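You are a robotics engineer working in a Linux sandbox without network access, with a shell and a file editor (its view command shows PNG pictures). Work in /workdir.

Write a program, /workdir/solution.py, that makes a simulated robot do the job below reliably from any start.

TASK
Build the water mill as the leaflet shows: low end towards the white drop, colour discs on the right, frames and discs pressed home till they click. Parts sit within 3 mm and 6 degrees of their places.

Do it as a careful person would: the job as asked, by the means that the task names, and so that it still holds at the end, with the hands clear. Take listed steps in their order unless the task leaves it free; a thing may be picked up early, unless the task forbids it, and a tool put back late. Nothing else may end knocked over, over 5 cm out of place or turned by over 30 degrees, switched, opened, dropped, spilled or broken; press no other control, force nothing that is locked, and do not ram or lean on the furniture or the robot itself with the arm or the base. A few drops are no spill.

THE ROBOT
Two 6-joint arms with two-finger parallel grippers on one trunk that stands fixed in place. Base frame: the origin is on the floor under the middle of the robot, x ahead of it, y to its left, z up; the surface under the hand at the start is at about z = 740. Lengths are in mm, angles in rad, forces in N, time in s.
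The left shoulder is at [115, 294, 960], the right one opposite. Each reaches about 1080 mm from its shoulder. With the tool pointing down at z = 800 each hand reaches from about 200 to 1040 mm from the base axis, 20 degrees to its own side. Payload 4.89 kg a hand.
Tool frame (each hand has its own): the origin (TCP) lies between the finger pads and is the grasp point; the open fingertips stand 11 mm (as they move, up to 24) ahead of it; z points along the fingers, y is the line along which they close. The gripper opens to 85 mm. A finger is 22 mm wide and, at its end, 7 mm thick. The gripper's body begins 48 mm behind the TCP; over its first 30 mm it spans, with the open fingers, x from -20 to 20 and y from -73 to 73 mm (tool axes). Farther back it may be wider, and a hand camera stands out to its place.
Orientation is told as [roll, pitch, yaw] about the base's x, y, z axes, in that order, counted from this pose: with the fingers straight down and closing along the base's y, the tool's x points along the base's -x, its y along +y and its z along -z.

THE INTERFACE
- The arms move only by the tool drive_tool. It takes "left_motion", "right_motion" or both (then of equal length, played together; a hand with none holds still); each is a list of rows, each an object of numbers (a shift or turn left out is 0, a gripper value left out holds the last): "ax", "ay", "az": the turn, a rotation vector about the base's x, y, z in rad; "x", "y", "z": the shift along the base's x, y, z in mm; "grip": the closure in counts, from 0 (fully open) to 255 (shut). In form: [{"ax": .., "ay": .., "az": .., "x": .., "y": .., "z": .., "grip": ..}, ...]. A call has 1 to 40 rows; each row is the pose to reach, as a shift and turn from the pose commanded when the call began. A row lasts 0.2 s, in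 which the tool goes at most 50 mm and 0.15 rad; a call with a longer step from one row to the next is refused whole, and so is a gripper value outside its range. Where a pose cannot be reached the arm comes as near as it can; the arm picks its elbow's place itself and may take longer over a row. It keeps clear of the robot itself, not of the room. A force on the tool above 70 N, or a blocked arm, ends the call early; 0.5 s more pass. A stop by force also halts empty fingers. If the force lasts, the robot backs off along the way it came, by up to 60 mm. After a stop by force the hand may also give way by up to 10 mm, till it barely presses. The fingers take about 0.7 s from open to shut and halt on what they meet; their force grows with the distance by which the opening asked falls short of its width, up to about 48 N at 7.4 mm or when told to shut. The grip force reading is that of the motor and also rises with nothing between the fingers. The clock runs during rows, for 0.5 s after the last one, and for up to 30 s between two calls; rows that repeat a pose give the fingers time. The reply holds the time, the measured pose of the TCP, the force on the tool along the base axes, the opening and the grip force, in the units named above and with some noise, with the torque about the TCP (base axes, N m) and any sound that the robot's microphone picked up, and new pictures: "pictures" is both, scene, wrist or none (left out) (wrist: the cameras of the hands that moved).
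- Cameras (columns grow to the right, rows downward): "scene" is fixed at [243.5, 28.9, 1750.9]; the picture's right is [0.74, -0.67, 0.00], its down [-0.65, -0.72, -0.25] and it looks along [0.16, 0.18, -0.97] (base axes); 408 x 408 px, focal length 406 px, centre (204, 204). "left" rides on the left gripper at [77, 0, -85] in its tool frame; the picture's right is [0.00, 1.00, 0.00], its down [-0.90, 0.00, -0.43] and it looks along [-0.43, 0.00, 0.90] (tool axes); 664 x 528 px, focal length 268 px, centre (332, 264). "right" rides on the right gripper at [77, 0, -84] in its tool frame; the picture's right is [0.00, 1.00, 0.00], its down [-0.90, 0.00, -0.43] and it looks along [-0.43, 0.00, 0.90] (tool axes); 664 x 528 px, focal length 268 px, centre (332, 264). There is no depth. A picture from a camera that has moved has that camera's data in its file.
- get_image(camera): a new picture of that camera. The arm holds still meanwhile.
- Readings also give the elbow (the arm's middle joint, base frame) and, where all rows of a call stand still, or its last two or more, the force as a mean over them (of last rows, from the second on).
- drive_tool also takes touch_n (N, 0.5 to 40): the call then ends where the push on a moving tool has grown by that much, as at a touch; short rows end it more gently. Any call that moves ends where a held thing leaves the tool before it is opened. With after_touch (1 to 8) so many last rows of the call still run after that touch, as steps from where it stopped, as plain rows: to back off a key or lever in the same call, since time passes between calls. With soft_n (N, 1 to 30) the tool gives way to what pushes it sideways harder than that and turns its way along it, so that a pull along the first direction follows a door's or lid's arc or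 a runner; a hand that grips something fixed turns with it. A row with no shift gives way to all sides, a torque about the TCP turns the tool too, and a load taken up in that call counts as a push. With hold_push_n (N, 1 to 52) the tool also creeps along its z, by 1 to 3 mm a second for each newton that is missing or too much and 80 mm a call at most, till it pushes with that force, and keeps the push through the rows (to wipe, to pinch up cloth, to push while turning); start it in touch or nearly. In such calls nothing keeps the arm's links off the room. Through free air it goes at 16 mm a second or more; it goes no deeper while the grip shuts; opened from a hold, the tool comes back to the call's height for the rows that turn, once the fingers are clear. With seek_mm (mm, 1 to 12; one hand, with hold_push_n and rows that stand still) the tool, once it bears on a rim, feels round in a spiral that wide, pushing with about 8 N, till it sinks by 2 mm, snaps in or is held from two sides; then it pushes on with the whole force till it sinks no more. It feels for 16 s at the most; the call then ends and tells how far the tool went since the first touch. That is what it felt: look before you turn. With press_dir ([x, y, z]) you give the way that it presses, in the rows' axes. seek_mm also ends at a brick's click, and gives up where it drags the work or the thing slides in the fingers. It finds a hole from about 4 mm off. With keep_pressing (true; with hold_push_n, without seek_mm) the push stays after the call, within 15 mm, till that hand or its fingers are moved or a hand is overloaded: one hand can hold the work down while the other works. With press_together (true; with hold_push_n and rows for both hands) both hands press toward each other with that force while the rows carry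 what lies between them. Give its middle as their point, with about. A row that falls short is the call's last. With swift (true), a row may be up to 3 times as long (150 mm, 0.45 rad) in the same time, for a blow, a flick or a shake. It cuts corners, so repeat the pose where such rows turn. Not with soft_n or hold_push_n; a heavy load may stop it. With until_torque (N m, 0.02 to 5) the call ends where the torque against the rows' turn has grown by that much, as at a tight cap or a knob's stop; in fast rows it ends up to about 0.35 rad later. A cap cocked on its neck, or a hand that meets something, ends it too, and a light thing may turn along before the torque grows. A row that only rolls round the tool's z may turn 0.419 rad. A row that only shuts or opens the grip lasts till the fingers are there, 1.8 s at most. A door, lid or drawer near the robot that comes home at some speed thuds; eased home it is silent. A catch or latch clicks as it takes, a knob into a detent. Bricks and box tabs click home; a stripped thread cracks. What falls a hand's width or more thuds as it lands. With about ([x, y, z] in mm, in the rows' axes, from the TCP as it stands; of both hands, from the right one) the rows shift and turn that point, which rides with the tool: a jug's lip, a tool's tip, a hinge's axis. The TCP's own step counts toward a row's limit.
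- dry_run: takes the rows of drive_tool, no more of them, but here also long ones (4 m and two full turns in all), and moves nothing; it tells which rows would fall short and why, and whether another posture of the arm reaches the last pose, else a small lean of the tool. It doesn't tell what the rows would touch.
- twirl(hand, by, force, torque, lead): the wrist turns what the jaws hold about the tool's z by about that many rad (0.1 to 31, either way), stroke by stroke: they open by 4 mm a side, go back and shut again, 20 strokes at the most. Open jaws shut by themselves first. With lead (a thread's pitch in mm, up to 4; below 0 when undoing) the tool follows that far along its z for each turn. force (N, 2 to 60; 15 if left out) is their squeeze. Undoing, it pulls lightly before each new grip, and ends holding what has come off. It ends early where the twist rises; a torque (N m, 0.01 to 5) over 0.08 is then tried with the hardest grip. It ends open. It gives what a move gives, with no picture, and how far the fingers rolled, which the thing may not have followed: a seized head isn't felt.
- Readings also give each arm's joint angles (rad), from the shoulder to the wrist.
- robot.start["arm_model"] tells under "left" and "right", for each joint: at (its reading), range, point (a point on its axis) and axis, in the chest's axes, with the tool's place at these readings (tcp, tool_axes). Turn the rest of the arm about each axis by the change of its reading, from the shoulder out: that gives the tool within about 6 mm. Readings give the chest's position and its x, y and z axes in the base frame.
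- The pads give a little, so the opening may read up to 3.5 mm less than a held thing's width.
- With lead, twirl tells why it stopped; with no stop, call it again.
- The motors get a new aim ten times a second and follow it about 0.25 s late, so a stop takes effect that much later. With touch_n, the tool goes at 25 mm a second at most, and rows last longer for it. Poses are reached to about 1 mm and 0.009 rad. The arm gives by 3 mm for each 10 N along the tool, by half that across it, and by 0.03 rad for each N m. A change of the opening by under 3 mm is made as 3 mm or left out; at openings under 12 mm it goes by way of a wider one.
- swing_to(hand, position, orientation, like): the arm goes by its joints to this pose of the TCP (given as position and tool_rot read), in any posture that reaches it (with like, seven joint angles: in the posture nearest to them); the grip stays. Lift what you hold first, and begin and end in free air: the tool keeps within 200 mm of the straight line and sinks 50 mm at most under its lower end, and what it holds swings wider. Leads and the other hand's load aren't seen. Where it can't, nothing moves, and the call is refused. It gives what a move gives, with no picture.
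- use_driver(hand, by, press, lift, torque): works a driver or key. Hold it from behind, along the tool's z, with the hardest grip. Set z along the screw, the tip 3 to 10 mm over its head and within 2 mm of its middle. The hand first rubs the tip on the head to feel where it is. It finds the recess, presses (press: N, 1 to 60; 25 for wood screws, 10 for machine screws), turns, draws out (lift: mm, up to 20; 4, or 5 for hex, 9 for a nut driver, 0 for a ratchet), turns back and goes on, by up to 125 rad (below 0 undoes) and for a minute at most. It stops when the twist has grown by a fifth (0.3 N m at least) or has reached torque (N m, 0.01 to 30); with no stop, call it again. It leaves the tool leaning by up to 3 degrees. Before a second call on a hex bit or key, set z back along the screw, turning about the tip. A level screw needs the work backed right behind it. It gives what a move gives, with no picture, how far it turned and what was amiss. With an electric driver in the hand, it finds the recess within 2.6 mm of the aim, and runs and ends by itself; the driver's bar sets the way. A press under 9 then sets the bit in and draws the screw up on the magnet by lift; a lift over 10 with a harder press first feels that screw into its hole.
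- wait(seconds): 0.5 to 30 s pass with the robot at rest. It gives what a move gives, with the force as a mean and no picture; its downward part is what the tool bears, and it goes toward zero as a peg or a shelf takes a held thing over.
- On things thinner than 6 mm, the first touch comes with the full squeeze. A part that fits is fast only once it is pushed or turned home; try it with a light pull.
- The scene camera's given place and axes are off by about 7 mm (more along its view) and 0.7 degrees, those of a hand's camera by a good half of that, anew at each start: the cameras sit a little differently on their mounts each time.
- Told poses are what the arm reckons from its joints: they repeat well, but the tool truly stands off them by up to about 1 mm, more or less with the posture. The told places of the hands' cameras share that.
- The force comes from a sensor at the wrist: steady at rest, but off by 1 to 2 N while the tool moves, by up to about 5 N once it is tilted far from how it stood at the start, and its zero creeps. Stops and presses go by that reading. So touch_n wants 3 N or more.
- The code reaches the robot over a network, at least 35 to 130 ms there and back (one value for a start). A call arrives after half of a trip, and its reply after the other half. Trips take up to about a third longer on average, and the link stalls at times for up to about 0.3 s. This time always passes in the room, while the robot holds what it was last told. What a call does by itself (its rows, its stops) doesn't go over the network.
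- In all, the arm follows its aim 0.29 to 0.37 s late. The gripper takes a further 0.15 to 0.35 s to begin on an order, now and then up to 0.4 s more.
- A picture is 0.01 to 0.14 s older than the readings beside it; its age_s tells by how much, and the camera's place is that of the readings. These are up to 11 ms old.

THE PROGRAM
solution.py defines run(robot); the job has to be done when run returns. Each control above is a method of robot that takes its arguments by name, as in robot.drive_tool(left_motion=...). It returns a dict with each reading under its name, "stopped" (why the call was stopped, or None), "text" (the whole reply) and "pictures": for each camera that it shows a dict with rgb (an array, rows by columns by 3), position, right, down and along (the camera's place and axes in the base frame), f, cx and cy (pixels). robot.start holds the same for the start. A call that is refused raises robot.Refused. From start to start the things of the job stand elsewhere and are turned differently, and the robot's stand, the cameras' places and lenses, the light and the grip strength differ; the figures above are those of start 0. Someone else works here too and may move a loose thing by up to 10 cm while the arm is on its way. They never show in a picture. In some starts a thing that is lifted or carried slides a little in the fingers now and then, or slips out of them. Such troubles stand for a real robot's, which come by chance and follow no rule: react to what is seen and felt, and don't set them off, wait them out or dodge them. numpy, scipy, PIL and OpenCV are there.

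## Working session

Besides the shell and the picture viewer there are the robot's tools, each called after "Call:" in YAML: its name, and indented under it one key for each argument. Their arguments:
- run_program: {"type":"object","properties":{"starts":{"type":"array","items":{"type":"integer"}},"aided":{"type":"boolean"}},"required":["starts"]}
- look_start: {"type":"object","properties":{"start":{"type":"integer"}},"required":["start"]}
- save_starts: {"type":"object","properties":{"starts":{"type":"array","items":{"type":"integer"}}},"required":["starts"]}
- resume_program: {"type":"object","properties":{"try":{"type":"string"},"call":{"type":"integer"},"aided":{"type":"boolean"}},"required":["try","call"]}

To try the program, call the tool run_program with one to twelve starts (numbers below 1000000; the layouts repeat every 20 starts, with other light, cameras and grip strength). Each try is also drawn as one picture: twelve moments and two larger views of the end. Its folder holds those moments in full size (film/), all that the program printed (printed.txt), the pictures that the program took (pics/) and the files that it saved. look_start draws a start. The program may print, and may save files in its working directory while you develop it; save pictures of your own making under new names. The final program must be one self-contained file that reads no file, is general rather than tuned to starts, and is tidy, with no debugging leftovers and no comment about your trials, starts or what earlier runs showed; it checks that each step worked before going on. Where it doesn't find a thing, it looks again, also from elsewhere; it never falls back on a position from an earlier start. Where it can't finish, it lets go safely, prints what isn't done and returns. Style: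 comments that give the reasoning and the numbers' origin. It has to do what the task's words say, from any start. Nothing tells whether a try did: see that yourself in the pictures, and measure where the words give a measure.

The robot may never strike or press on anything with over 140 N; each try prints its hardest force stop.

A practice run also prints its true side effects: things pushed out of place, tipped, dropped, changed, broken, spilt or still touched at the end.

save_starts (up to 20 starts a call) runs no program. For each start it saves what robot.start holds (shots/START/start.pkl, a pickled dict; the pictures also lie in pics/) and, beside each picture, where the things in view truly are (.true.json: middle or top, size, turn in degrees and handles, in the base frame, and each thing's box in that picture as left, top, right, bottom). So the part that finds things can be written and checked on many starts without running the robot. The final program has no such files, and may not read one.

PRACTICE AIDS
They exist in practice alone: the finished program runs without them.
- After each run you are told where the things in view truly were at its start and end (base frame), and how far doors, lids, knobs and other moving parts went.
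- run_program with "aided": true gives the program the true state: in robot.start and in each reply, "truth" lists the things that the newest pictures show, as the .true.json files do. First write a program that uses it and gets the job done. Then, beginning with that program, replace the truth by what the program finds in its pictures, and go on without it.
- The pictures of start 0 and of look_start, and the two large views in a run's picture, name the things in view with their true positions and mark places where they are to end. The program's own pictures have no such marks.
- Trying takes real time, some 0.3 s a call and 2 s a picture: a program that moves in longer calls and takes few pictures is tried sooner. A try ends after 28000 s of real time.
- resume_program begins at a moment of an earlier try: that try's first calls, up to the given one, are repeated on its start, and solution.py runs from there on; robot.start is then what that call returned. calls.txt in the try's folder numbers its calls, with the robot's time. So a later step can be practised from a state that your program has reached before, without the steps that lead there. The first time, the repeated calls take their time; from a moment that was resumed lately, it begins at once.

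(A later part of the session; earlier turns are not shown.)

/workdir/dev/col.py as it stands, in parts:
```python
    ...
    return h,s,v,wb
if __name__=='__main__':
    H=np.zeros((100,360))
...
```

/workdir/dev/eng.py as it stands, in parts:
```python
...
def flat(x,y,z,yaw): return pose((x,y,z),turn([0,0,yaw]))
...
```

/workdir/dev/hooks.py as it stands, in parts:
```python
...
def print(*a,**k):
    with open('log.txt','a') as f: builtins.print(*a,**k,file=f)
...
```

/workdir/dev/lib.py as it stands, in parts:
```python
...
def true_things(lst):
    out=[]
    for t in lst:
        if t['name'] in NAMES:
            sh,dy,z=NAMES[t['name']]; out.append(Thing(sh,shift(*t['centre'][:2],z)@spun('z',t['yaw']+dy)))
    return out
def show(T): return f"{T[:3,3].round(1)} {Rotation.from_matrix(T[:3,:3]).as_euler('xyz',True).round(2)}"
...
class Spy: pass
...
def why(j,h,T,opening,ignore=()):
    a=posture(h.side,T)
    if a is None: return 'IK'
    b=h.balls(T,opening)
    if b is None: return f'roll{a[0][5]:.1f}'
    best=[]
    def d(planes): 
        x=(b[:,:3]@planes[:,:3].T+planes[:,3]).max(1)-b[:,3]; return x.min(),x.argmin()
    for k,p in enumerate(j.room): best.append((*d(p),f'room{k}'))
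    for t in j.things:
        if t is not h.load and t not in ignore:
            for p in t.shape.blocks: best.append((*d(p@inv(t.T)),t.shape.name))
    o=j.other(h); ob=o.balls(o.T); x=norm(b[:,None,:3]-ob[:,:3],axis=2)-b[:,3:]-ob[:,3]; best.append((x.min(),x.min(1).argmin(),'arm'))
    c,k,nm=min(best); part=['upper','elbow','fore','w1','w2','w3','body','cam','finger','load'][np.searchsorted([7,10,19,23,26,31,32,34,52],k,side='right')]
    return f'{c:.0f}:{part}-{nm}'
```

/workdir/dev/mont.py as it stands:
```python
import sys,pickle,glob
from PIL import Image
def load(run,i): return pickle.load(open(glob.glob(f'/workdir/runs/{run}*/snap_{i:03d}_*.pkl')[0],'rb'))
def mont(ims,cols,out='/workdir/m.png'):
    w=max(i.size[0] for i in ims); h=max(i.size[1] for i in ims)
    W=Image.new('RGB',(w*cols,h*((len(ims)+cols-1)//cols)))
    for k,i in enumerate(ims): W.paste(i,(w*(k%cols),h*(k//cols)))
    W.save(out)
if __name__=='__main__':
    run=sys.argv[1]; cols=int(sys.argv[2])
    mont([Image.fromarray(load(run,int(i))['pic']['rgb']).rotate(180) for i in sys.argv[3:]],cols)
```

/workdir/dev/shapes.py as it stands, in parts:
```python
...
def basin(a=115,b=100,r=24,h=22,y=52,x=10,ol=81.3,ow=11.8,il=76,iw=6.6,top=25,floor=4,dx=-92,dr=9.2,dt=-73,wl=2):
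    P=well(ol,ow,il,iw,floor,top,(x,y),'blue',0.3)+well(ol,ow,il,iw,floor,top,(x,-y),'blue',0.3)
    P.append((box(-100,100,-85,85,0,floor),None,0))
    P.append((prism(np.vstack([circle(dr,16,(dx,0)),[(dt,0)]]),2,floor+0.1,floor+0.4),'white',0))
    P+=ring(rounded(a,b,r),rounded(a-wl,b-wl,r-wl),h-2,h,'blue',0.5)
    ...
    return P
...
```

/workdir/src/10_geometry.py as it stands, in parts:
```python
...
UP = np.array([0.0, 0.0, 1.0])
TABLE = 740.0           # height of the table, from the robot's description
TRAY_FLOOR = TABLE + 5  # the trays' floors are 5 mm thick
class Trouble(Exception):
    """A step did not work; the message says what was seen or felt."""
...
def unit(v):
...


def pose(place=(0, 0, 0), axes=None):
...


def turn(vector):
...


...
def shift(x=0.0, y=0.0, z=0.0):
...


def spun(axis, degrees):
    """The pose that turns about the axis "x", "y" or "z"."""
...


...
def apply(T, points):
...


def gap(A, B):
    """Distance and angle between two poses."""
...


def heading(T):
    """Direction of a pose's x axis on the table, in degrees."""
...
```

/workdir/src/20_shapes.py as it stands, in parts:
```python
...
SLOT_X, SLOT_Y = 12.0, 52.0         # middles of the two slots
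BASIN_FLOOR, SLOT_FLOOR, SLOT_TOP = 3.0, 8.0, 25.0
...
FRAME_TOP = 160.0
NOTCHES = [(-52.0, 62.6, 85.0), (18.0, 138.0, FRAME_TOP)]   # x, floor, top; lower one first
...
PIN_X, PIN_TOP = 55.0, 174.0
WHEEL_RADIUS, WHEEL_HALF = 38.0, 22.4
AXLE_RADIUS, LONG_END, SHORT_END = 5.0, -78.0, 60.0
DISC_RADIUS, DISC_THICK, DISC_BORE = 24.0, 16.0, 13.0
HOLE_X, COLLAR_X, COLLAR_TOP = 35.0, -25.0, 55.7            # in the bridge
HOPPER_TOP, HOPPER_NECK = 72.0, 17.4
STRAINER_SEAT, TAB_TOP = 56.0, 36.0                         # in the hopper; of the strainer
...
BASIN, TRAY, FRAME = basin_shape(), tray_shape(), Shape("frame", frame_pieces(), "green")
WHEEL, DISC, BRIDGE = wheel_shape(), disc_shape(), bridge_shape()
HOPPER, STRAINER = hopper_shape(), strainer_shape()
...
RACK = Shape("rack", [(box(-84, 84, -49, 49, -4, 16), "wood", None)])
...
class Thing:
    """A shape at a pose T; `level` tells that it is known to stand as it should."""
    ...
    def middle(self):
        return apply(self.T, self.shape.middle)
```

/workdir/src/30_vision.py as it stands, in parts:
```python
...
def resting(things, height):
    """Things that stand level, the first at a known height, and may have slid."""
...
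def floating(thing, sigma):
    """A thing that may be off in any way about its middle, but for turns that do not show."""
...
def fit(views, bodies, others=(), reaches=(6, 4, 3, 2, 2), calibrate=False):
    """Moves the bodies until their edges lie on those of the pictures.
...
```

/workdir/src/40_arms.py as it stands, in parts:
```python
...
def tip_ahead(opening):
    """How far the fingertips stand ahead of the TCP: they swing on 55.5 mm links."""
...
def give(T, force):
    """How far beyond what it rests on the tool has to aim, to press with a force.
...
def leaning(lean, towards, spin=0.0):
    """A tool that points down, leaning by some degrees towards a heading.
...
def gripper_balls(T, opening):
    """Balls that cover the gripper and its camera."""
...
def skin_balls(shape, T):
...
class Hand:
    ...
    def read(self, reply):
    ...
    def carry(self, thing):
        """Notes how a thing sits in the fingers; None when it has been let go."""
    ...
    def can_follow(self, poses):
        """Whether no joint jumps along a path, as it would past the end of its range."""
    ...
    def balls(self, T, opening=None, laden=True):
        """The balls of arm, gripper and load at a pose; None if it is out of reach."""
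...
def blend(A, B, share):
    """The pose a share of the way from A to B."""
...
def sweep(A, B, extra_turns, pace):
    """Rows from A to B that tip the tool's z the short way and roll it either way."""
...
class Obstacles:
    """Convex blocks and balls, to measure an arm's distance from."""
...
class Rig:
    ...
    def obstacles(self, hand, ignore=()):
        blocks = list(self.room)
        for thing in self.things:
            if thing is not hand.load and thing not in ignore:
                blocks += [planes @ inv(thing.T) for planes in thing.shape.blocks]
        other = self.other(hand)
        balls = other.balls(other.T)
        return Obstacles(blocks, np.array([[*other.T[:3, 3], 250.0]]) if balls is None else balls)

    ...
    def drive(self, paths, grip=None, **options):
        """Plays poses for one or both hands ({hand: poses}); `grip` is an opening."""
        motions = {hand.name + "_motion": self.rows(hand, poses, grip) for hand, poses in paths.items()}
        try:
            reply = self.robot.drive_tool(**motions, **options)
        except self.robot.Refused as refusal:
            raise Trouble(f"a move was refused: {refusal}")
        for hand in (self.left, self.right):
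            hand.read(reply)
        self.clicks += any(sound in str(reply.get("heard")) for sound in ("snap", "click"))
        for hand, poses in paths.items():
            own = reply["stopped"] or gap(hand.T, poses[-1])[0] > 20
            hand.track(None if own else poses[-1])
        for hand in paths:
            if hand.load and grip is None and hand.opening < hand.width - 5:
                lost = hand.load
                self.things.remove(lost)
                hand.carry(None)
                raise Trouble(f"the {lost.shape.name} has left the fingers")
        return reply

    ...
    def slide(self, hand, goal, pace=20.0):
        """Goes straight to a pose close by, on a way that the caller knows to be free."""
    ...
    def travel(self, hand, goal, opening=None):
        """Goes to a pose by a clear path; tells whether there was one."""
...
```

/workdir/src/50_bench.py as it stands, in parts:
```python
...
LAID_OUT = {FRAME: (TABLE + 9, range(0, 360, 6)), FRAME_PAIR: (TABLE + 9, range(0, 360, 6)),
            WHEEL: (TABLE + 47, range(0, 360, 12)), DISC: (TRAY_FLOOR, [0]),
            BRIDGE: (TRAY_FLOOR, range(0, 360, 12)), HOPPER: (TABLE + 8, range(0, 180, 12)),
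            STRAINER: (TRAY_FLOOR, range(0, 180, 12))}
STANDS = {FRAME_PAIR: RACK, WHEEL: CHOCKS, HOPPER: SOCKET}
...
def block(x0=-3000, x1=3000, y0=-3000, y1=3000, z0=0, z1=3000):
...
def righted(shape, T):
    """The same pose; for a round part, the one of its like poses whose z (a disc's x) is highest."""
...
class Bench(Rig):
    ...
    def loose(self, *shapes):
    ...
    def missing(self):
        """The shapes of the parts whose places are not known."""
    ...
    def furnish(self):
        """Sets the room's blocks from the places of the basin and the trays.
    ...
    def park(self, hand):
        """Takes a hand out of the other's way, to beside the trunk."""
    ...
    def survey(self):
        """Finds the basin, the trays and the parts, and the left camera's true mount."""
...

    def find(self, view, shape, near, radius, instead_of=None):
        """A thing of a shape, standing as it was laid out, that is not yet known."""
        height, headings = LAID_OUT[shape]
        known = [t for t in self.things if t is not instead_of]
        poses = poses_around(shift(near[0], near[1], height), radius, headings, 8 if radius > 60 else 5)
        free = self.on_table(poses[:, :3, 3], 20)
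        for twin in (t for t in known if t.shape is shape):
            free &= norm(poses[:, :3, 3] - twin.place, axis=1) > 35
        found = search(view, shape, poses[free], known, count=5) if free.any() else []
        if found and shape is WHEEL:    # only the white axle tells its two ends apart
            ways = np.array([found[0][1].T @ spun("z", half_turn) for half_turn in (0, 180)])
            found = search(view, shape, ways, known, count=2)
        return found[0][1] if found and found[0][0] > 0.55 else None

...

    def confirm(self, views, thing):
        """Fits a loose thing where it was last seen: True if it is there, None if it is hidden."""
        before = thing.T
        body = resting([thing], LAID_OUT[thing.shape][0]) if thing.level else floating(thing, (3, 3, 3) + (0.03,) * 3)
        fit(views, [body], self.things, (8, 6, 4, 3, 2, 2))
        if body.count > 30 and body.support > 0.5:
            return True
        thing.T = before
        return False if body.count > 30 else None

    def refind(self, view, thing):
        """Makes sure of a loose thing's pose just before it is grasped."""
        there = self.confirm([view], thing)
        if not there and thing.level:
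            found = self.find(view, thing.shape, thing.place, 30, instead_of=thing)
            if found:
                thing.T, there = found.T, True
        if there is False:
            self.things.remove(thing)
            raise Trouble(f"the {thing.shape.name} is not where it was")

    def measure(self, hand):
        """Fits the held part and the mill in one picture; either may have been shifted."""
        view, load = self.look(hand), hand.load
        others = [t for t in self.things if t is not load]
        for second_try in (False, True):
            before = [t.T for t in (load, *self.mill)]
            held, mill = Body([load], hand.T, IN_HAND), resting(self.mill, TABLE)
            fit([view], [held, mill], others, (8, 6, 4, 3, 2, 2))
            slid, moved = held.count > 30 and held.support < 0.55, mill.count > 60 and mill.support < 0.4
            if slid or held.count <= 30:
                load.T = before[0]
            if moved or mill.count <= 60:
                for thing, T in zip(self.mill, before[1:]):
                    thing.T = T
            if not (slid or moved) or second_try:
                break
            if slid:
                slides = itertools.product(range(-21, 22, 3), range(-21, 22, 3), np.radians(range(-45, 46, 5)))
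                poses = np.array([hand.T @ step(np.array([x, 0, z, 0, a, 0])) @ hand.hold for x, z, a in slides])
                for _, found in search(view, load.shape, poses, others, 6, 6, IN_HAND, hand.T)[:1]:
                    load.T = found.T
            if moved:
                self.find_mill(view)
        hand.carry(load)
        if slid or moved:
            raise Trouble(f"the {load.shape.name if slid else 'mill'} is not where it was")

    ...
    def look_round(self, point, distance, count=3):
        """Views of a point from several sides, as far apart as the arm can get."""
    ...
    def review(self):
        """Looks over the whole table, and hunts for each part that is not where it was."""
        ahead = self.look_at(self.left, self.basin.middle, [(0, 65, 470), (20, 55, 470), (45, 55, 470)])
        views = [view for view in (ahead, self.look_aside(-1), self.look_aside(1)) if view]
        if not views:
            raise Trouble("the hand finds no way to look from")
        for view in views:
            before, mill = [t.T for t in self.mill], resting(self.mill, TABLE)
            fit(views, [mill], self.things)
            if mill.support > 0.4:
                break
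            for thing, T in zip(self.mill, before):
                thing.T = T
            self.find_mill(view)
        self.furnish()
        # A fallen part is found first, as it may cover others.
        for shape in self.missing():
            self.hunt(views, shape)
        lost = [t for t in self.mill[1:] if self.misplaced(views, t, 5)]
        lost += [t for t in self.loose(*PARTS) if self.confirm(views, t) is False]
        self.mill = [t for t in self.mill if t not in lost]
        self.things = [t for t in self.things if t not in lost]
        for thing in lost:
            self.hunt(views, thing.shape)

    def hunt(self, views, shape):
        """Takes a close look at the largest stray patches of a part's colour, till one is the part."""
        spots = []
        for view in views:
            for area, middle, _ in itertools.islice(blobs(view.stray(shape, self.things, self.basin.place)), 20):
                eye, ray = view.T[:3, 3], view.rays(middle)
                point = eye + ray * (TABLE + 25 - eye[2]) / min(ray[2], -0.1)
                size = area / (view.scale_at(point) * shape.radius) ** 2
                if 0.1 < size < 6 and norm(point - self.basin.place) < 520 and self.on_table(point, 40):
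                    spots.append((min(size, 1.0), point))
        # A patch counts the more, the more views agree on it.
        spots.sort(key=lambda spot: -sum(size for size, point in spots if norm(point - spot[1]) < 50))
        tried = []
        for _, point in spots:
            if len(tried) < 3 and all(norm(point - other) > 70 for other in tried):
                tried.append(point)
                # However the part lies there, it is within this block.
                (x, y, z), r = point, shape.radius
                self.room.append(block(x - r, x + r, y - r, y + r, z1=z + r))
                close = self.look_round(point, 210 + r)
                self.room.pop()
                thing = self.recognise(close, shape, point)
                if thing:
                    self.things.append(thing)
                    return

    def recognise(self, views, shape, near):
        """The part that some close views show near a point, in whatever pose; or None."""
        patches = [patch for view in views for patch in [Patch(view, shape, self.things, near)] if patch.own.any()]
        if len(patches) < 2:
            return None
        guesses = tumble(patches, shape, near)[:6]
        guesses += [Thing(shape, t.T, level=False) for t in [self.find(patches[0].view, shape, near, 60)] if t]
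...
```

```bash
cd /workdir && python3 - <<'E'
def sub(s,a,b,n=1):
    assert s.count(a)>=1,a
    return s.replace(a,b) if n==0 else s.replace(a,b,n)
s=open('src/50_bench.py').read()
a=s.index('    def confirm(self'); b=s.index('    def measure(self')
s=s[:a]+'''    def confirm(self, views, thing):
        """Fits a loose thing where it was last seen, and gives its support; 1 if it is hidden."""
        before = thing.T
        if thing.level:
            body = resting([thing], LAID_OUT[thing.shape][0])
        else:
            body = floating(thing, (3, 3, 3, 0.03, 0.03, 0.03))
        fit(views, [body], self.things, (8, 6, 4, 3, 2, 2))
        if body.count <= 30 or body.support < 0.5:
            thing.T = before
        return body.support if body.count > 30 else 1.0

    def refind(self, view, thing):
        """Makes sure of a loose thing's pose just before it is grasped."""
        support = self.confirm([view], thing)
        # A fair fit may still be a wrong one, as when it is off by one row of the strainer's holes.
        found = thing.level and support < 0.85 and self.find(view, thing.shape, thing.place, 30, thing, support)
        if found:
            thing.T = found.T
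        elif support < 0.5:
            self.things.remove(thing)
            raise Trouble(f"the {thing.shape.name} is not where it was")

'''+s[b:]
s=sub(s,"radius, instead_of=None):","radius, instead_of=None, to_beat=0.0):")
s=sub(s,"found[0][0] > 0.55 else None","found[0][0] > max(0.55, to_beat) else None")
s=sub(s,"self.confirm(views, t) is False]","self.confirm(views, t) < 0.5]")
open('src/50_bench.py','w').write(s)
s=open('src/40_arms.py').read()
s=sub(s,'''            if hand.load and grip is None and hand.opening < hand.width - 5:''','''            if hand.load and ("left the tool" in str(reply["stopped"]) or hand.opening < hand.width - 5):''')
s=sub(s,'''        blocks = list(self.room)
        for thing in self.things:
            if thing is not hand.load and thing not in ignore:
                blocks += [planes @ inv(thing.T) for planes in thing.shape.blocks]
''','''        blocks = list(self.room)
        for thing in self.things:
            if thing is not hand.load and thing not in ignore:
                blocks += thing.blocks()
''')
open('src/40_arms.py','w').write(s)
s=open('src/20_shapes.py').read()
s=sub(s,'''        return apply(self.T, self.shape.middle)
''','''        return apply(self.T, self.shape.middle)

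    def blocks(self):
        back = inv(self.T)
        return [planes @ back for planes in self.shape.blocks]
''')
open('src/20_shapes.py','w').write(s)
E
cat > src/55_grips.py <<'E'
# --------------------------------------------------------- grips and places

class Grip:
    """The tool's pose T in a part's axes, the width held, and the openings to come and go with."""

    def __init__(self, tip, axes, width, opening, parting):
        self.T = shift(*tip) @ axes @ shift(z=-tip_ahead(width))
        self.width, self.opening, self.parting = width, opening, parting


def frame_grips():
    """By a horn beside the upper notch, one finger in the notch.

    The front horn is above the frame's centre of mass. The tool leans to keep the
    wrist off the wall behind the rack; the larger leans are for a frame that lies
    flat. Only a finger's last 7 mm are thin enough for the notch, and only close
    to the horn, so the hand is set 0.85 mm off the horn's middle.
    """
    grips = []
    for spin, (x, width) in itertools.product((0, 180), ((-1.7, 26.4), (50.2, 51.3))):
        for lean, side in itertools.product((25, 30, 35, 42, 50, 58, 66, 75, 90), (1, -1)):
            axes = leaning(lean, 90 * side)
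            lower = np.interp(lean, (42, 66), (-3, 6))      # centres the pad on what it covers of the horn
            tip = apply(shift(x, -6 * side, 158) @ axes, (lower, 0, 7))
            grips.append(Grip(tip, axes @ spun("z", spin), width, width + 3.1, width + 3.1))
    return grips


def wheel_grips():
    """By the side plates, the fingertips 4 mm short of the hub."""
    return [Grip(apply(axes, (0, 0, -12)), axes, 2 * WHEEL_HALF, 62, 54)
            for spin in (0, 180) for lean in (0, 15, -15, 30, -30, 42, -42)
            for axes in [leaning(lean, 0, spin)]]


def disc_grips(leans=(55, 61, 49), side=np.eye(4)):
    """By the rim, the fingers' lowest corners 1 mm above the tray.

    The more the tool leans here, the more upright it is once the disc is turned
    on edge. The camera is on the upper side, where it looks at the face.
    """
    grips = []
    for lean, towards in itertools.product(leans, sorted(range(-90, 270, 15), key=lambda a: abs(a - 90))):
        axes = side @ spun("z", towards) @ shift(2, 0, 1) @ leaning(lean, 0, 180)
        grips.append(Grip(apply(axes, (11, 0, 0)), pose(axes=axes[:3, :3]), 2 * DISC_RADIUS, 64, 60))
    return grips


def block_grips(x, y, floor, towards, width, spare=16):
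    """Across an upright block or wall, the fingers' lowest corners just above `floor`."""
    return [Grip((x, y, floor + 11 * abs(np.sin(np.radians(lean)))), leaning(lean, towards, spin),
                 width, width + spare, width + 12)
            for lean in (0, 12, -12, 24, -24, 36, -36, 48, -48, 60, -60) for spin in (0, 180)]


def pinches(point, axis, width):
    """From all round a closing axis, the fingertips 6 mm beyond a point."""
    closing = {"x": spun("z", 90), "y": np.eye(4), "z": spun("x", 90)}[axis]
    return [Grip(apply(shift(*point) @ axes, (0, 0, 6)), axes, width, width + 14, width + 12)
            for angle in range(0, 360, 15) for spin in (0, 180)
            for axes in [closing @ spun("y", angle) @ spun("z", spin)]]


def spare_grips(shape):
    """Grips that cannot put a part into the mill, but can turn it over or move it."""
    if shape is DISC:
        back = shift(z=DISC_THICK) @ spun("x", 180)
        return disc_grips((0, 30)) + disc_grips((45, 55, 30, 0), back)
    both = (1, -1)
    spots = {BRIDGE: [((x, s * SLOT_Y, 9), "y", 20) for s in both for x in (-25, 35)]      # rails
             + [((-20, s * y, 38.5), "x", 54) for s in both for y in (0, 50)]              # deck
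             + [((-15, s * 54, 20.75), "z", 41.5) for s in both],                          # sides
             HOPPER: [((0, 0, 8), "x", 20), ((0, 0, 8), "y", 20)] + [((0, s * 38, 62), "x", 56) for s in both],
             STRAINER: [((0, 0, 27), "y", 14), ((0, 0, 27), "x", 26)] + [((0, y, 2), "x", 49) for y in (-36, 0, 36)]}
    return [grip for spot in spots.get(shape, []) for grip in pinches(*spot)]


def rests(shape):
    """The ways in which a part may be set down on a flat place, the upright one first."""
    if shape is DISC:
        return [np.eye(4)] + [spun("x", 90) @ spun("z", angle) for angle in range(0, 360, 15)]
    if shape is HOPPER:     # it lies on a face of its funnel
        return [spun("x", 53.5), spun("x", -53.5), spun("y", 71.6), spun("y", -71.6)]
    if shape in (BRIDGE, STRAINER):
        return [np.eye(4)] + [spun(axis, angle) for axis in "xy" for angle in (90, -90)]
    return [np.eye(4)]


class Place:
    """Where a part goes in the mill's axes, and how.

    `goals` are the poses that are all the same to the mill. The part comes from
    the direction `way` and may first meet the mill `entry` mm before its goal.
    """

    def __init__(self, name, shape, grips, goals, entry, way=UP):
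        self.name, self.shape, self.grips = name, shape, grips
        self.goals, self.entry, self.way = goals, entry, np.array(way, float)
        self.exit = UP * 45 if self.way @ UP else self.way * 25 + UP * 15     # for the open hand
        self.clicks = shape in (FRAME, DISC)
        self.thing, self.clicked, self.presses = None, False, 0


def leaflet():
    """The places of the parts, in the leaflet's order."""
    def turns(T, axis, degrees):
        return [T @ spun(axis, angle) for angle in range(0, 360, degrees)]

    slots = [shift(SLOT_X, y, SLOT_FLOOR) for y in (SLOT_Y, -SLOT_Y)]
    axles = [shift(SLOT_X + x, 0, SLOT_FLOOR + floor + AXLE_RADIUS) for x, floor, _ in NOTCHES]
    bridge = shift(SLOT_X + PIN_X - HOLE_X, 0, SLOT_FLOOR + FRAME_TOP)
    hopper = bridge @ shift(COLLAR_X, 0, COLLAR_TOP - HOPPER_NECK)
    places = [Place(f"{which} frame", FRAME, frame_grips(), slots, SLOT_TOP - SLOT_FLOOR)
              for which in ("first", "second")]
    places += [Place(f"{which} wheel", WHEEL, wheel_grips(), turns(axle, "y", 15), top - floor + 3)
               for which, axle, (_, floor, top) in zip(("lower", "upper"), axles, NOTCHES)]
    places += [Place(f"{which} disc", DISC, disc_grips(),
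                     turns(axle @ shift(y=LONG_END + DISC_BORE) @ spun("x", 90), "z", 15), DISC_BORE, (0, -1, 0))
               for which, axle in zip(("lower", "upper"), axles)]
    by_collar = block_grips(COLLAR_X, 0, 43, 0, 34) + block_grips(COLLAR_X, 0, 43, 90, 34)
    by_rim = block_grips(0, 0, HOPPER_TOP - 16, 90, 56)
    for x, y, towards in ((0, 49, 0), (0, -49, 0), (27, 0, 90), (-27, 0, 90)):
        by_rim += block_grips(x, y, HOPPER_TOP - 15, towards, 2)
    by_tab = block_grips(0, 0, TAB_TOP - 22, 0, 14, 20) + block_grips(0, 0, TAB_TOP - 18, 90, 26)
    return places + [
        Place("bridge", BRIDGE, by_collar, [bridge], PIN_TOP - FRAME_TOP),
        Place("hopper", HOPPER, by_rim, turns(hopper, "z", 180), HOPPER_NECK),
        Place("strainer", STRAINER, by_tab, turns(hopper @ shift(z=STRAINER_SEAT), "z", 180),
              HOPPER_TOP - STRAINER_SEAT)]


E
cat > src/60_job.py <<'E'
# ------------------------------------------------------------------- the job

def way_up(T):
    """The steepest way on which open fingers at a pose pass what is between them."""
    return unit(UP - T[2, 1] * T[:3, 1])


class Job(Bench):
    """The left hand places all parts; the right one only helps to press the discs on."""

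    SETBACKS = 12   # after so many the job is given up

    def __init__(self, robot):
        super().__init__(robot)
        self.places = leaflet()

    # ---- choosing grips

    def free_goals(self, place):
        return [goal for goal in place.goals if not any(
            t.shape is place.shape and norm(t.place - apply(self.basin.T, goal[:3, 3])) < 20 for t in self.mill)]

    def plan(self, hand, place, thing):
        """For each grip, the goals at which the hand is clear with it, the best first.

        The best is where the tool is most upright and, of the two slots, the one
        further ahead of the camera.
        """
        obstacles, free, plans = self.obstacles(hand, [thing]), self.free_goals(place), {}
        shifts = [shift(), shift(*place.exit), shift(*place.way * (place.entry + 20))]
        for grip in place.grips:
            def rank(goal):
                z = (goal @ grip.T)[:3, 2]
                return round(z[2], 3), -z @ goal[:3, 3]

            goals = [goal for goal in sorted(free, key=rank)[:5] if all(
                obstacles.distance(hand.balls(self.basin.T @ S @ goal @ grip.T, grip.parting, laden=False)) > 3
                for S in shifts)]
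            if goals:
                plans[grip] = goals
        if thing.level:
            return plans
        # For a fallen part, the tool should be as upright as may be both there and at the mill.
        order = sorted(plans, key=lambda grip: round((thing.T @ grip.T)[2, 2] + (plans[grip][0] @ grip.T)[2, 2], 1))
        return {grip: plans[grip] for grip in order}

    def usable(self, hand, thing, grips, T=None):
        """The grips that have room at a thing, or would have if it lay at T."""
        T = thing.T if T is None else T
        around, itself = self.obstacles(hand, [thing]), Obstacles(Thing(thing.shape, T).blocks())
        for grip in grips:
            tool = T @ grip.T
            if tool[2, 2] < -0.45 and abs(tool[2, 1]) < 0.7 and all(
                    itself.distance(gripper_balls(at, grip.opening)) > -2.5
                    and around.distance(hand.balls(at, grip.opening, laden=False)) > 0.5
                    for at in (shift(*way_up(tool) * rise) @ tool for rise in (0, 12, 25, 45))):
                yield grip

    # ---- taking and putting down

    def take(self, hand, thing, grips):
        """Grasps a thing with the first grip that has room, looking again just before.

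        Returns that grip, or None if none of them can be reached.
        """
        def above(grip, rise):
            return shift(*way_up(thing.T @ grip.T) * rise) @ thing.T @ grip.T

        for _ in range(5):
            grip = next((grip for grip in self.usable(hand, thing, grips)
                         if self.travel(hand, above(grip, 45), grip.opening)), None)
            if not grip:
                return None
            self.refind(self.look(hand), thing)
            distance, angle = gap(hand.aim, above(grip, 45))
            if distance > 8 or angle > 0.1:
                continue
            self.slide(hand, above(grip, 35))
            if not self.feel(hand, above(grip, 0), 8):
                self.grip(hand, 0)
                if abs(hand.opening - grip.width) < 3:
                    hand.width = hand.opening
                    hand.carry(thing)
                    return grip
                self.grip(hand, grip.opening)
            self.slide(hand, above(grip, 45))
        raise Trouble(f"the {thing.shape.name} could not be grasped")

    def lift(self, hand):
        """Lifts the load out of its stand. A fallen part may sag as it is lifted, so it is looked at."""
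        self.slide(hand, shift(z=25) @ hand.aim, 8)
        if not hand.load.level:
            self.measure(hand)
        hand.load.level = False

    def let_go(self, hand, opening, way=UP * 45):
        hand.carry(None)
        self.grip(hand, opening)
        self.slide(hand, shift(*way) @ hand.aim, 12)

    def lodgings(self, hand, thing, hold, ways):
        """Free poses on the trays and in the basin at which the hand can set a thing down."""
        spots = [apply(tray.T, (x, y, 0))[:2].tolist() + [TRAY_FLOOR] for tray in self.trays.values()
                 for x in range(-105, 106, 35) for y in range(-80, 81, 40)]
        spots += [apply(self.basin.T, (x, 0, BASIN_FLOOR)) for x in (-40, 0, 40) if len(self.mill) < 3]
        spots = sorted(np.array(spots), key=lambda spot: norm(spot - thing.middle))
        obstacles, shape = self.obstacles(hand, [thing]), thing.shape
        for rest, towards in itertools.product(ways, range(0, 360, 30)):
            centred = spun("z", towards + heading(self.basin.T)) @ rest @ shift(*-shape.middle)
            centred[2, 3] -= apply(centred, shape.corners)[:, 2].min()
            tool = centred @ inv(hold)
            if tool[2, 2] > -0.45 or abs(tool[2, 1]) > 0.7:
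                continue
            # Raised by 8 mm, the thing has to be 6 mm from all around it.
            free = (T for T in (shift(*spot) @ centred for spot in spots)
                    if obstacles.distance(skin_balls(shape, shift(z=8) @ T)) > 6
                    and obstacles.distance(hand.balls(T @ inv(hold), hand.opening + 12, laden=False)) > 1)
            yield from itertools.islice(free, 4)

    def set_down(self, hand, poses):
        """Puts the load down at the first of some poses that can be reached; tells if it did."""
        for T in itertools.islice(poses, 8):
            tool = T @ inv(hand.hold)
            if self.travel(hand, shift(z=25) @ tool):
                self.feel(hand, shift(z=-5) @ tool, 4, 1.5)
                self.let_go(hand, hand.opening + (3 if hand.load.shape is FRAME else 12), way_up(tool) * 45)
                return True
        return False

    def turn_over(self, hand, thing, plans):
        """Lays a part so that one of the planned grips has room; failing that, more upright."""
        ways = rests(thing.shape)
        grips = sorted(self.usable(hand, thing, spare_grips(thing.shape) + list(plans)),
                       key=lambda grip: abs((thing.T @ grip.T)[2, 2] + 0.75))

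        def good(T):
            return any(self.usable(hand, thing, plans, T))

        def better(T):
            return T[2, 2] > thing.T[2, 2] + 0.4

        for wanted, grip in itertools.product((good, better), grips[:40]):
            if any(map(wanted, self.lodgings(hand, thing, inv(grip.T), ways))) and self.take(hand, thing, [grip]):
                poses = list(itertools.islice(filter(wanted, self.lodgings(hand, thing, inv(grip.T), ways)), 8))
                self.lift(hand)
                if self.set_down(hand, poses):
                    return
                break
        raise Trouble(f"the {thing.shape.name} lies out of reach")

    # ---- building

    def insert(self, hand, place, goals):
        """Brings the load to a goal, lined up by sight; where it catches, a little aside."""
        way, entry = place.way, place.entry
        u, v = np.eye(3)[np.abs(way) < 0.5]

        def tool(offset):
            return self.basin.T @ shift(*offset) @ goal @ inv(hand.hold)

        for _ in range(4):
            for goal in goals:
                if self.travel(hand, tool(way * (entry + 20))):
                    break
            else:
                raise Trouble(f"there is no way to the {place.name}'s place")
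            self.measure(hand)
            if gap(hand.aim, tool(way * (entry + 20)))[0] < 12:
                break
        # Downwards the touch tells the end. Sideways the mill slides before a touch
        # is felt, so the part first goes 5 mm in, and the picture tells if it caught.
        stages = (-3,) if way @ UP else (entry - 5, 0.5)
        for aside in (0 * u, 0 * u, v, -v, u, -u):
            self.slide(hand, tool(aside + way * (entry + 5)))
            self.measure(hand)
            self.slide(hand, tool(aside + way * (entry + 2)))
            for height in stages:
                self.feel(hand, tool(aside + way * height), 5, 1.2)
                self.measure(hand)
                if (apply(inv(self.basin.T), hand.load.place) - goal[:3, 3]) @ way > max(height, 0) + 3:
                    break
            else:
                return goal
        self.slide(hand, tool(way * (entry + 20)))
        raise Trouble(f"the {place.name} does not go into its place")

    def press(self, place, pushes):
        """Presses harder step by step until it clicks, and eases off.

        `pushes` gives each hand's pose at the touch and the direction to press in.
        """
        def go(force):
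            goals = {hand: shift(*give(T, force * way)) @ T for hand, (T, way) in pushes.items()}
            self.drive({hand: [blend(hand.aim, T, min(k / 5, 1)) for k in range(1, 8)] for hand, T in goals.items()})

        place.presses += 1
        try:
            for force in (12, 22, 32, 42, 52):      # push fits take up to 45 N
                if not self.clicks:
                    go(force)
            go(0)
        finally:
            place.clicked = self.clicks > 0

    def poke(self, hand, point, way):
        """Brings the shut fingertips 15 mm before a point; gives their pose at the touch."""
        obstacles = self.obstacles(hand)
        towards = np.degrees(np.arctan2(way[1], way[0]))
        for roll, lean, spin in itertools.product((0, 25, -25, 45), (40, 32, 50, 25, 60), (0, 180)):
            axes = pose(axes=turn(np.radians(-roll) * way * np.sign(way[1]))) @ leaning(lean, towards, spin)
            edges = apply(axes, [(x, 0, tip_ahead(0)) for x in (-11, 11)])
            T = shift(*point - edges[np.argmax(edges @ way)]) @ axes
            before = shift(*-15 * way) @ T
            if obstacles.distance(hand.balls(before, 0)) > 6 and self.travel(hand, before, 0):
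                return T
        raise Trouble(f"the {hand.name} hand cannot get at the axle")

    def press_disc(self, place):
        """The mill is light, so one hand presses the disc and the other the axle's far end."""
        x, _, z = place.goals[0][:3, 3]
        along = self.basin.T[:3, 1]
        ends = [((x, LONG_END + DISC_BORE - DISC_THICK - 1, z), along), ((x, SHORT_END, z), -along)]
        ends.sort(key=lambda end: end[1][1])
        pushes = {hand: (self.poke(hand, apply(self.basin.T, point), way), way)
                  for hand, (point, way) in zip((self.left, self.right), ends)}
        self.drive({hand: [blend(hand.aim, T, min(k / 5, 1)) for k in range(1, 7)] for hand, (T, _) in pushes.items()})
        self.press(place, pushes)
        self.drive({hand: [shift(*-back * way) @ T for back in (7, 15, 15)] for hand, (T, way) in pushes.items()})
        self.park(self.right)

    def fit_in(self, place, thing, goal):
        place.thing, thing.T = thing, self.basin.T @ goal
        self.mill.append(thing)

    def fetch(self, hand, place):
        """Takes a part for a place, sets it in and, if it is a frame, presses it home."""
        parts = self.loose(place.shape)
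        if not parts:
            raise Trouble(f"the {place.name} is not to be seen")
        # A fallen part goes first, as it may lie on others. Else the nearest leaves the hand most room.
        thing = min(parts, key=lambda t: (t.level, norm(t.place[:2])))
        self.clicks = 0
        for _ in range(3):
            plans = self.plan(hand, place, thing)
            grip = self.take(hand, thing, plans)
            if grip:
                break
            self.turn_over(hand, thing, plans)
            self.look_over(thing)
        else:
            raise Trouble(f"the {place.name} is out of reach")
        self.lift(hand)
        goal = self.insert(hand, place, plans[grip])
        if place.shape is FRAME:
            self.press(place, {hand: (hand.aim, -UP)})
        self.fit_in(place, thing, goal)
        self.let_go(hand, grip.parting, self.basin.T[:3, :3] @ place.exit)
        # The task allows 3 mm. A frame that has clicked is right; a disc is yet to be pressed.
        slack = 6 if place.clicks else 2.6
        view = self.look(hand)
        if self.misplaced([view], thing, slack) and not place.clicked:
            if self.misplaced([view] + self.look_round(thing.middle, 260, 2), thing, slack):
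                self.mill.remove(thing)
                self.things.remove(thing)
                raise Trouble(f"the {place.name} does not sit right")

    def press_frame(self, hand, place):
        """Presses a frame that already stands in its slot."""
        grip = self.take(hand, place.thing, place.grips)
        if not grip:
            raise Trouble(f"the {place.name} is out of reach")
        hand.carry(None)
        self.clicks = 0
        self.press(place, {hand: (hand.aim, -UP)})
        self.let_go(hand, grip.parting)

    def is_done(self, place):
        return place.thing in self.mill and (place.clicked or not place.clicks or place.presses >= 3)

    def build(self, place):
        """Takes a place one step further."""
        if place.thing not in self.mill:
            place.clicked, place.presses = False, 0
            # A part that slipped out right over its place may have fallen into it.
            for thing, goal in itertools.product(self.loose(place.shape), self.free_goals(place)):
                distance, angle = gap(thing.T, self.basin.T @ goal)
                if distance < 3 and angle < (0.05 if place.shape.axis is None else 0.15):
                    return self.fit_in(place, thing, goal)
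            self.fetch(self.left, place)
        elif place.shape is FRAME:
            self.press_frame(self.left, place)
        else:
            self.press_disc(place)

    def clear_hands(self):
        """Lets go of what is held, where it is supported, and draws the right hand back."""
        hand = self.left
        if hand.load:
            load = hand.load
            in_mill = self.obstacles(hand).distance(skin_balls(load.shape, load.T)) < 0
            if in_mill or not self.set_down(hand, self.lodgings(hand, load, hand.hold, rests(load.shape))):
                self.feel(hand, shift(z=TABLE - 5 - apply(load.T, load.shape.corners)[:, 2].min()) @ hand.aim, 4)
                self.let_go(hand, hand.opening + (3 if load.shape is FRAME else 12))
            self.things.remove(load)
        self.park(self.right)

    def assemble(self):
        """Works through the leaflet; after each setback, and at the end, it looks everything over."""
        setbacks, surveyed, sure = 0, False, True
        while True:
            try:
                if not surveyed:
                    self.survey()
                    surveyed = True
                if not sure:
                    self.clear_hands()
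                    self.review()
                    sure = True
                place = next((place for place in self.places if not self.is_done(place)), None)
                if place:
                    self.build(place)
                elif self.inspect():
                    return
            except Trouble as trouble:
                print(f"Setback: {trouble}.")
                setbacks, sure = setbacks + 1, False
                if setbacks >= self.SETBACKS:
                    return

    def inspect(self):
        """Looks at the finished mill from three sides."""
        views = self.look_round(apply(self.basin.T, (0, 0, 170)), 330)
        for place in self.places:
            if views and not place.clicked and self.misplaced(views, place.thing, 3):
                self.mill.remove(place.thing)
                self.things.remove(place.thing)
                raise Trouble(f"the {place.name} does not sit right")
        return True

    def finish(self):
        """Leaves the hands empty and clear, and tells what is not done."""
        try:
            self.clear_hands()
            self.park(self.left)
        except Trouble as trouble:
            print(f"Not clear: {trouble}.")
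        undone = [f"the {place.name} is not " + ("pressed home" if place.thing in self.mill else "in its place")
                  for place in self.places if place.thing not in self.mill or place.clicks and not place.clicked]
        print("Not done: " + "; ".join(undone) + "." if undone else "The mill is built.")


def run(robot):
    job = Job(robot)
    try:
        job.assemble()
    finally:
        job.finish()
E
python3 - <<'E'
s=open('/workdir/src/50_bench.py').read()
a='''                tried.append(point)
                # However the part lies there, it is within this block.
                (x, y, z), r = point, shape.radius
                self.room.append(block(x - r, x + r, y - r, y + r, z1=z + r))
                close = self.look_round(point, 210 + r)
                self.room.pop()
                thing = self.recognise(close, shape, point)
                if thing:
                    self.things.append(thing)
                    return
'''
assert a in s
s=s.replace(a,'''                tried.append(point)
                if self.examine(shape, point):
                    return

    def examine(self, shape, point):
        """Looks from close by for a part that lies near a point; gives it, or None."""
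        # However the part lies there, it is within this block.
        (x, y, z), r = point, shape.radius
        self.room.append(block(x - r, x + r, y - r, y + r, z1=z + r))
        try:
            thing = self.recognise(self.look_round(point, 210 + r), shape, point)
        finally:
            self.room.pop()
        if thing:
            self.things.append(thing)
        return thing
''')
open('/workdir/src/50_bench.py','w').write(s)
s=open('/workdir/src/60_job.py').read()
s=s.replace('''            self.look_over(thing)
''','''            self.things.remove(thing)   # it may have settled or rolled
            thing = self.examine(thing.shape, thing.middle)
            if not thing:
                raise Trouble(f"the {place.name} is not where it was put")
''')
open('/workdir/src/60_job.py','w').write(s)
E
cat > dev/mock.py <<'E'
# offline reach check: perfect robot, true things
exec(open('/workdir/dev/lib.py').read())
class Fake:
    class Refused(Exception): pass
    def __init__(s,st): s.start=st
class Mock(Job):
    def reachable(s,hand,poses): return True
    def drive(s,paths,grip=None,**o):
        for h,p in paths.items():
            if not h.can_follow([h.aim]+list(p)): s.log.append('!follow')
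            if h.load: s.high=max(s.high,max(apply(T@h.hold,h.load.shape.skin)[:,2].min() for T in p)-TABLE)
            h.T=h.aim=p[-1]; s.rowcount+=len(p)
            if grip is not None: h.opening=grip if grip or not s.width else s.width
            if h.load: h.load.T=h.T@h.hold
        s.clicks+=1
        return {'stopped':None}
    def look(s,h): return 1
    def measure(s,h,*a): pass
    def refind(s,v,t): return True
    def misplaced(s,*a): return False
    def examine(s,shape,p): s.log.append('turned'); s.things.append(s.cur); s.cur.T=righted(shape,s.cur.T); return s.cur
    def usable(s,hand,thing,grips,T=None):
        for g in super().usable(hand,thing,grips,T):
            if T is None: s.width=g.width
            yield g
    def take(s,hand,thing,grips,*a):
        s.cur=thing; s.high=0
        g=super().take(hand,thing,grips,*a); s.width=0; s.log.append(f'g{s.place.grips.index(g)}' if g in s.place.grips else 'spare' if g else 'none'); return g
    def fit_in(s,*a): super().fit_in(*a); s.log.append(f'h{s.high:.0f}')
    def feel(s,h,goal,force,*a):
        s.drive({h:[shift(z=5*(force==4))@goal]}); return False
    def poke(s,hand,p,w):
        T=super().poke(hand,p,w); s.log.append(f'{hand.name[0]}{np.degrees(np.arccos(-T[2,2])):.0f}'); return T
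def truth(n):
    out={}
    for f in glob.glob(f'/workdir/shots/{n}/pics/*.true.json'):
        for t in json.load(open(f))['things']: out[(t['name'],tuple(t['centre']))]=t
    return list(out.values())
def setup(n):
    st=pickle.load(open(f'/workdir/shots/{n}/start.pkl','rb')); j=Mock(Fake(st)); j.log=[]; j.width=0; j.rowcount=0; j.high=0
    for t in true_things(truth(n)):
        if t.shape is DISC: t.T=shift(*t.place)
        j.things.append(t)
    fr=sorted(j.loose(FRAME),key=lambda t:t.place[1])
    if sum(t.shape is TRAY for t in j.things)<2: j.things.append(Thing(TRAY,fr[0].T@shift(-47,-35,-9)))
    j.basin=[t for t in j.things if t.shape is BASIN][0]; j.mill=[j.basin]
    for t in j.things:
        if t.shape is TRAY: j.trays[1 if t.place[1]>j.basin.place[1] else -1]=t
    for t in j.loose(WHEEL): t.T=shift(*t.place)@spun('z',heading(j.trays[-1].T))@shift(y=9)
    j.things+=[Thing(STANDS[t.shape],t.T) for t in j.loose(WHEEL,HOPPER)]+[Thing(RACK,fr[0].T@shift(y=28.5))]
    j.furnish(); return j
def do(j,place):
    j.place=place; j.log.append('|')
    while not j.is_done(place): j.build(place)
if __name__=='__main__':
    for n in map(int,sys.argv[1:]) if sys.argv[1:] else range(20):
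        j=setup(n); t0=time.time()
        if j.missing(): j.log.append(f'(missing {len(j.missing())})')
        try:
            j.park(j.right)
            for place in j.places: do(j,place)
            j.log.append(f'| v{len(j.look_round(apply(j.basin.T,(0,0,170)),330))}'); j.park(j.left)
        except Trouble as e: j.log.append(f'FAIL {place.name}: {e!r}')
        print(n,' '.join(j.log).replace(' | ','|'),j.rowcount,f'{time.time()-t0:.0f}s',flush=True)
E
sh dev/mockall.sh
```

```text
0 | g0 h95|g0 h215|g0 h203|g0 h208|g0 h183 l40 r40|g0 h218 l40 r32|g0 h202|g0 h244|g0 h298|v3 856 8s
1 | g0 h104|g0 FAIL second frame: Trouble("there is no way to the second frame's place") 128 2s
2 | g0 h95|g0 h215|g0 h203|g0 h208|g0 h183 l40 r40|g0 h218 l40 r40|g0 h202|g0 h244|g0 h298|v3 868 6s
3 | g0 h95|g0 h215|g0 h203|g0 h183|g1 h183 l40 r40|g0 h218 l40 r40|g0 h227|g0 h244|g0 h298|v3 875 7s
4 | g0 h95|g0 h215|g0 h203|g0 h208|g3 h182 l32 r40|g0 h218 l32 r32|g0 h202|g0 h244|g0 h298|v3 854 6s
5 | g0 h95|g2 h215|g0 h203|g0 h208|g3 h183 l32 r40|g0 h218 l32 r40|g0 h202|g0 h244|g2 FAIL strainer: Trouble("there is no way to the strainer's place") 781 7s
6 | g0 h95|g2 h215|g0 h108|g3 h213|g0 h143 l32 r40|g0 h218 l32 r40|g0 h202|g0 h244|g2 h298|v3 846 8s
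7 | g0 h95|g0 h215|g0 h163|g0 h208|g0 h183 l40 r40 FAIL lower disc: Trouble('the right hand has no way back') 436 9s
8 | g0 h95|g2 h215|g0 h203|g0 h208|g3 h233 l32 r40|g1 h218 l32 r40|g1 h432|g0 h244|g0 h298|v3 901 11s
9 | g0 h95|g0 FAIL second frame: Trouble("there is no way to the second frame's place") 94 2s
10 | g0 h95|g0 h215|g0 h163|g0 h208|g0 h183 l40 r40|g0 h218 l40 r40|g0 h227|g0 h244|g0 h298|v3 860 6s
11 | g0 h95|g0 h215|g0 h203|g0 h208|g0 h182 l40 r40|g0 h218 l40 r32|g0 h227|g0 h244|g0 h298|v3 874 6s
12 | g0 h95|g0 h215|g0 h163|g0 h208|g0 h143 l40 r40|g0 h218 l40 r25|g0 h227|g0 h244|g0 h298|v3 855 7s
13 | g0 h95|g0 h215|g0 h163|g0 h183|g0 h183 l40 r35|g0 h218 l40 r40|g0 h202|g0 h244|g0 h298|v3 862 8s
14 | g0 h95|g0 h215|g0 h163|g0 h208|g0 h143 l40 r35|g0 h218 l40 r40|g0 h227|g0 h244|g0 h298|v3 865 10s
15 | g0 h95|g0 h215|g0 h163|g0 h183|g0 h183 l40 r25|g0 h218 l40 r35|g0 h202|g0 h244|g0 h298|v3 856 9s
16 | g0 h95|g0 FAIL second frame: Trouble("there is no way to the second frame's place") 93 1s
17 | g0 h95|g0 h215|g0 h203|g0 h208|none spare turned none spare turned g16 h183 l40 r25|g4 h218 l40 r40|g0 h227|g0 h244|g0 h298|v3 1033 11s
18 | g0 h95|g0 FAIL second frame: Trouble("there is no way to the second frame's place") 104 2s
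19 | g0 h95|g0 FAIL second frame: Trouble("there is no way to the second frame's place") 98 1s
```

```bash
cd /workdir && python3 - <<'E'
s=open('dev/lib.py').read()
s=s.replace("for p in t.shape.blocks: best.append((*d(p@inv(t.T)),t.shape.name))","for p in t.blocks(): best.append((*d(p),t.shape.name))")
open('dev/lib.py','w').write(s)
E
cat > /tmp/a.py <<'E'
import sys; sys.argv=['x']; __name__='m'
exec(open('/workdir/dev/mock.py').read())
_t=Mock.travel
def travel(s,hand,goal,opening=None):
    r=_t(s,hand,goal,opening)
    if not r and not getattr(s,'told',0):
        s.told=1; A=hand.aim; o=max(hand.opening,opening or 0); top=max(A[2,3],goal[2,3])+170
        print(hand.name,show(A),'->',show(goal))
        for T,nm in ((A,'up'),(goal,'down')): print('  ',nm,[why(s,hand,shift(z=z)@T,o) for z in (0,5,10,20,40,80,120,170,230)])
        print('   across',[why(s,hand,T,o) for T in sweep(shift(z=top-A[2,3])@A,shift(z=top-goal[2,3])@goal,0,48)])
    return r
Mock.travel=travel
for n in (1,9,5,7):
    j=setup(n); print('layout',n)
    try:
        j.park(j.right)
        for place in j.places: j.told=0; do(j,place)
    except Trouble as e: print(e)
E
python3 /tmp/a.py 2>&1 | cut -c1-330
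```

```text
layout 1
left [664.9 508.4 948.8] [180.  25. -87.] -> [536.3 210.4 959.8] [-180.   25.   95.]
   up ['8:load-rack', '10:w1-room1', '10:w1-room1', '10:w1-room1', '10:w1-room1', '10:w1-room1', '10:w1-room1', '10:w1-room1', '10:w1-room1']
   down ['19:load-basin', '24:load-basin', '29:load-basin', '39:load-basin', '59:load-basin', '83:load-hopper', '88:w1-room1', '88:w1-room1', '88:w1-room1']
   across ['14:w1-room1', '17:w1-room1', '21:w1-room1', '24:w1-room1', '28:w1-room1', '31:w1-room1', '34:w1-room1', '37:w1-room1', '41:w1-room1', '44:w1-room1', '47:w1-room1', '50:w1-room1', '53:w1-room1', '56:w1-room1', '59:w1-room1', '62:w1-room1', '65:w1-room1', '68:w1-room1', '71:w1-room1', '74:w1-room1', '77:w1-room1', '81:
there is no way to the second frame's place
layout 9
left [555.  514.4 948.8] [180.  25. -86.] -> [535.2  88.3 959.8] [180.  25. -91.]
   up ['4:w1-room1', '4:w1-room1', '4:w1-room1', '4:w1-room1', '4:w1-room1', '4:w1-room1', '4:w1-room1', '4:w1-room1', '4:w1-room1']
   down ['19:load-basin', '24:load-basin', '29:load-basin', '39:load-basin', '42:load-hopper', '62:load-hopper', '72:load-room4', '76:load-room4', '81:load-room4']
   across ['39:w1-room1', '75:w1-room1', '88:load-room5', '65:load-room4', '67:load-room4', '32:load-frame', '32:load-frame', '43:load-frame', '76:load-room4']
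there is no way to the second frame's place
layout 5
left [ 454.9 -173.4  810.2] [-180.   12. -175.] -> [ 519.9  155.  1078.5] [180.  12. 180.]
   up ['10:load-tray', '8:w1-hopper', '5:w1-hopper', '10:w1-hopper', '20:finger-room2', '20:finger-room2', '41:load-room2', '41:load-room2', '81:finger-hopper']
   down ['19:load-hopper', '24:load-hopper', '29:load-hopper', '39:load-hopper', '59:load-hopper', '99:load-hopper', '103:fore-room1', '105:fore-room1', '110:fore-room1']
   across ['152:finger-room3', '163:upper-room0', '163:upper-room0', '141:elbow-room1', '124:fore-room1', '112:fore-room1', '105:fore-room1']
there is no way to the strainer's place
layout 7
right [455.2 103.7 827. ] [180.  40. -88.] -> [ 290. -380. 1120.] [180.   0. 180.]
   up ['7:fore-room3', '6:fore-room3', '7:fore-room3', '10:fore-room3', '13:fore-room3', '7:fore-room3', '11:fore-room3', '16:fore-room3', '12:fore-room3']
   down ['65:w3-room3', '65:w3-room3', '65:w3-room3', '65:w3-room3', '65:w3-room3', '65:w3-room3', '71:upper-room2', '71:upper-room2', '71:upper-room2']
   across ['153:upper-hopper', '149:upper-hopper', '144:upper-hopper', '139:upper-hopper', '121:cam-room3', '116:finger-room3', '105:finger-room3', '90:finger-room3', '68:finger-room3', '66:finger-room3', '70:finger-room3', '82:finger-room3', '71:upper-room2']
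the right hand has no way back
```

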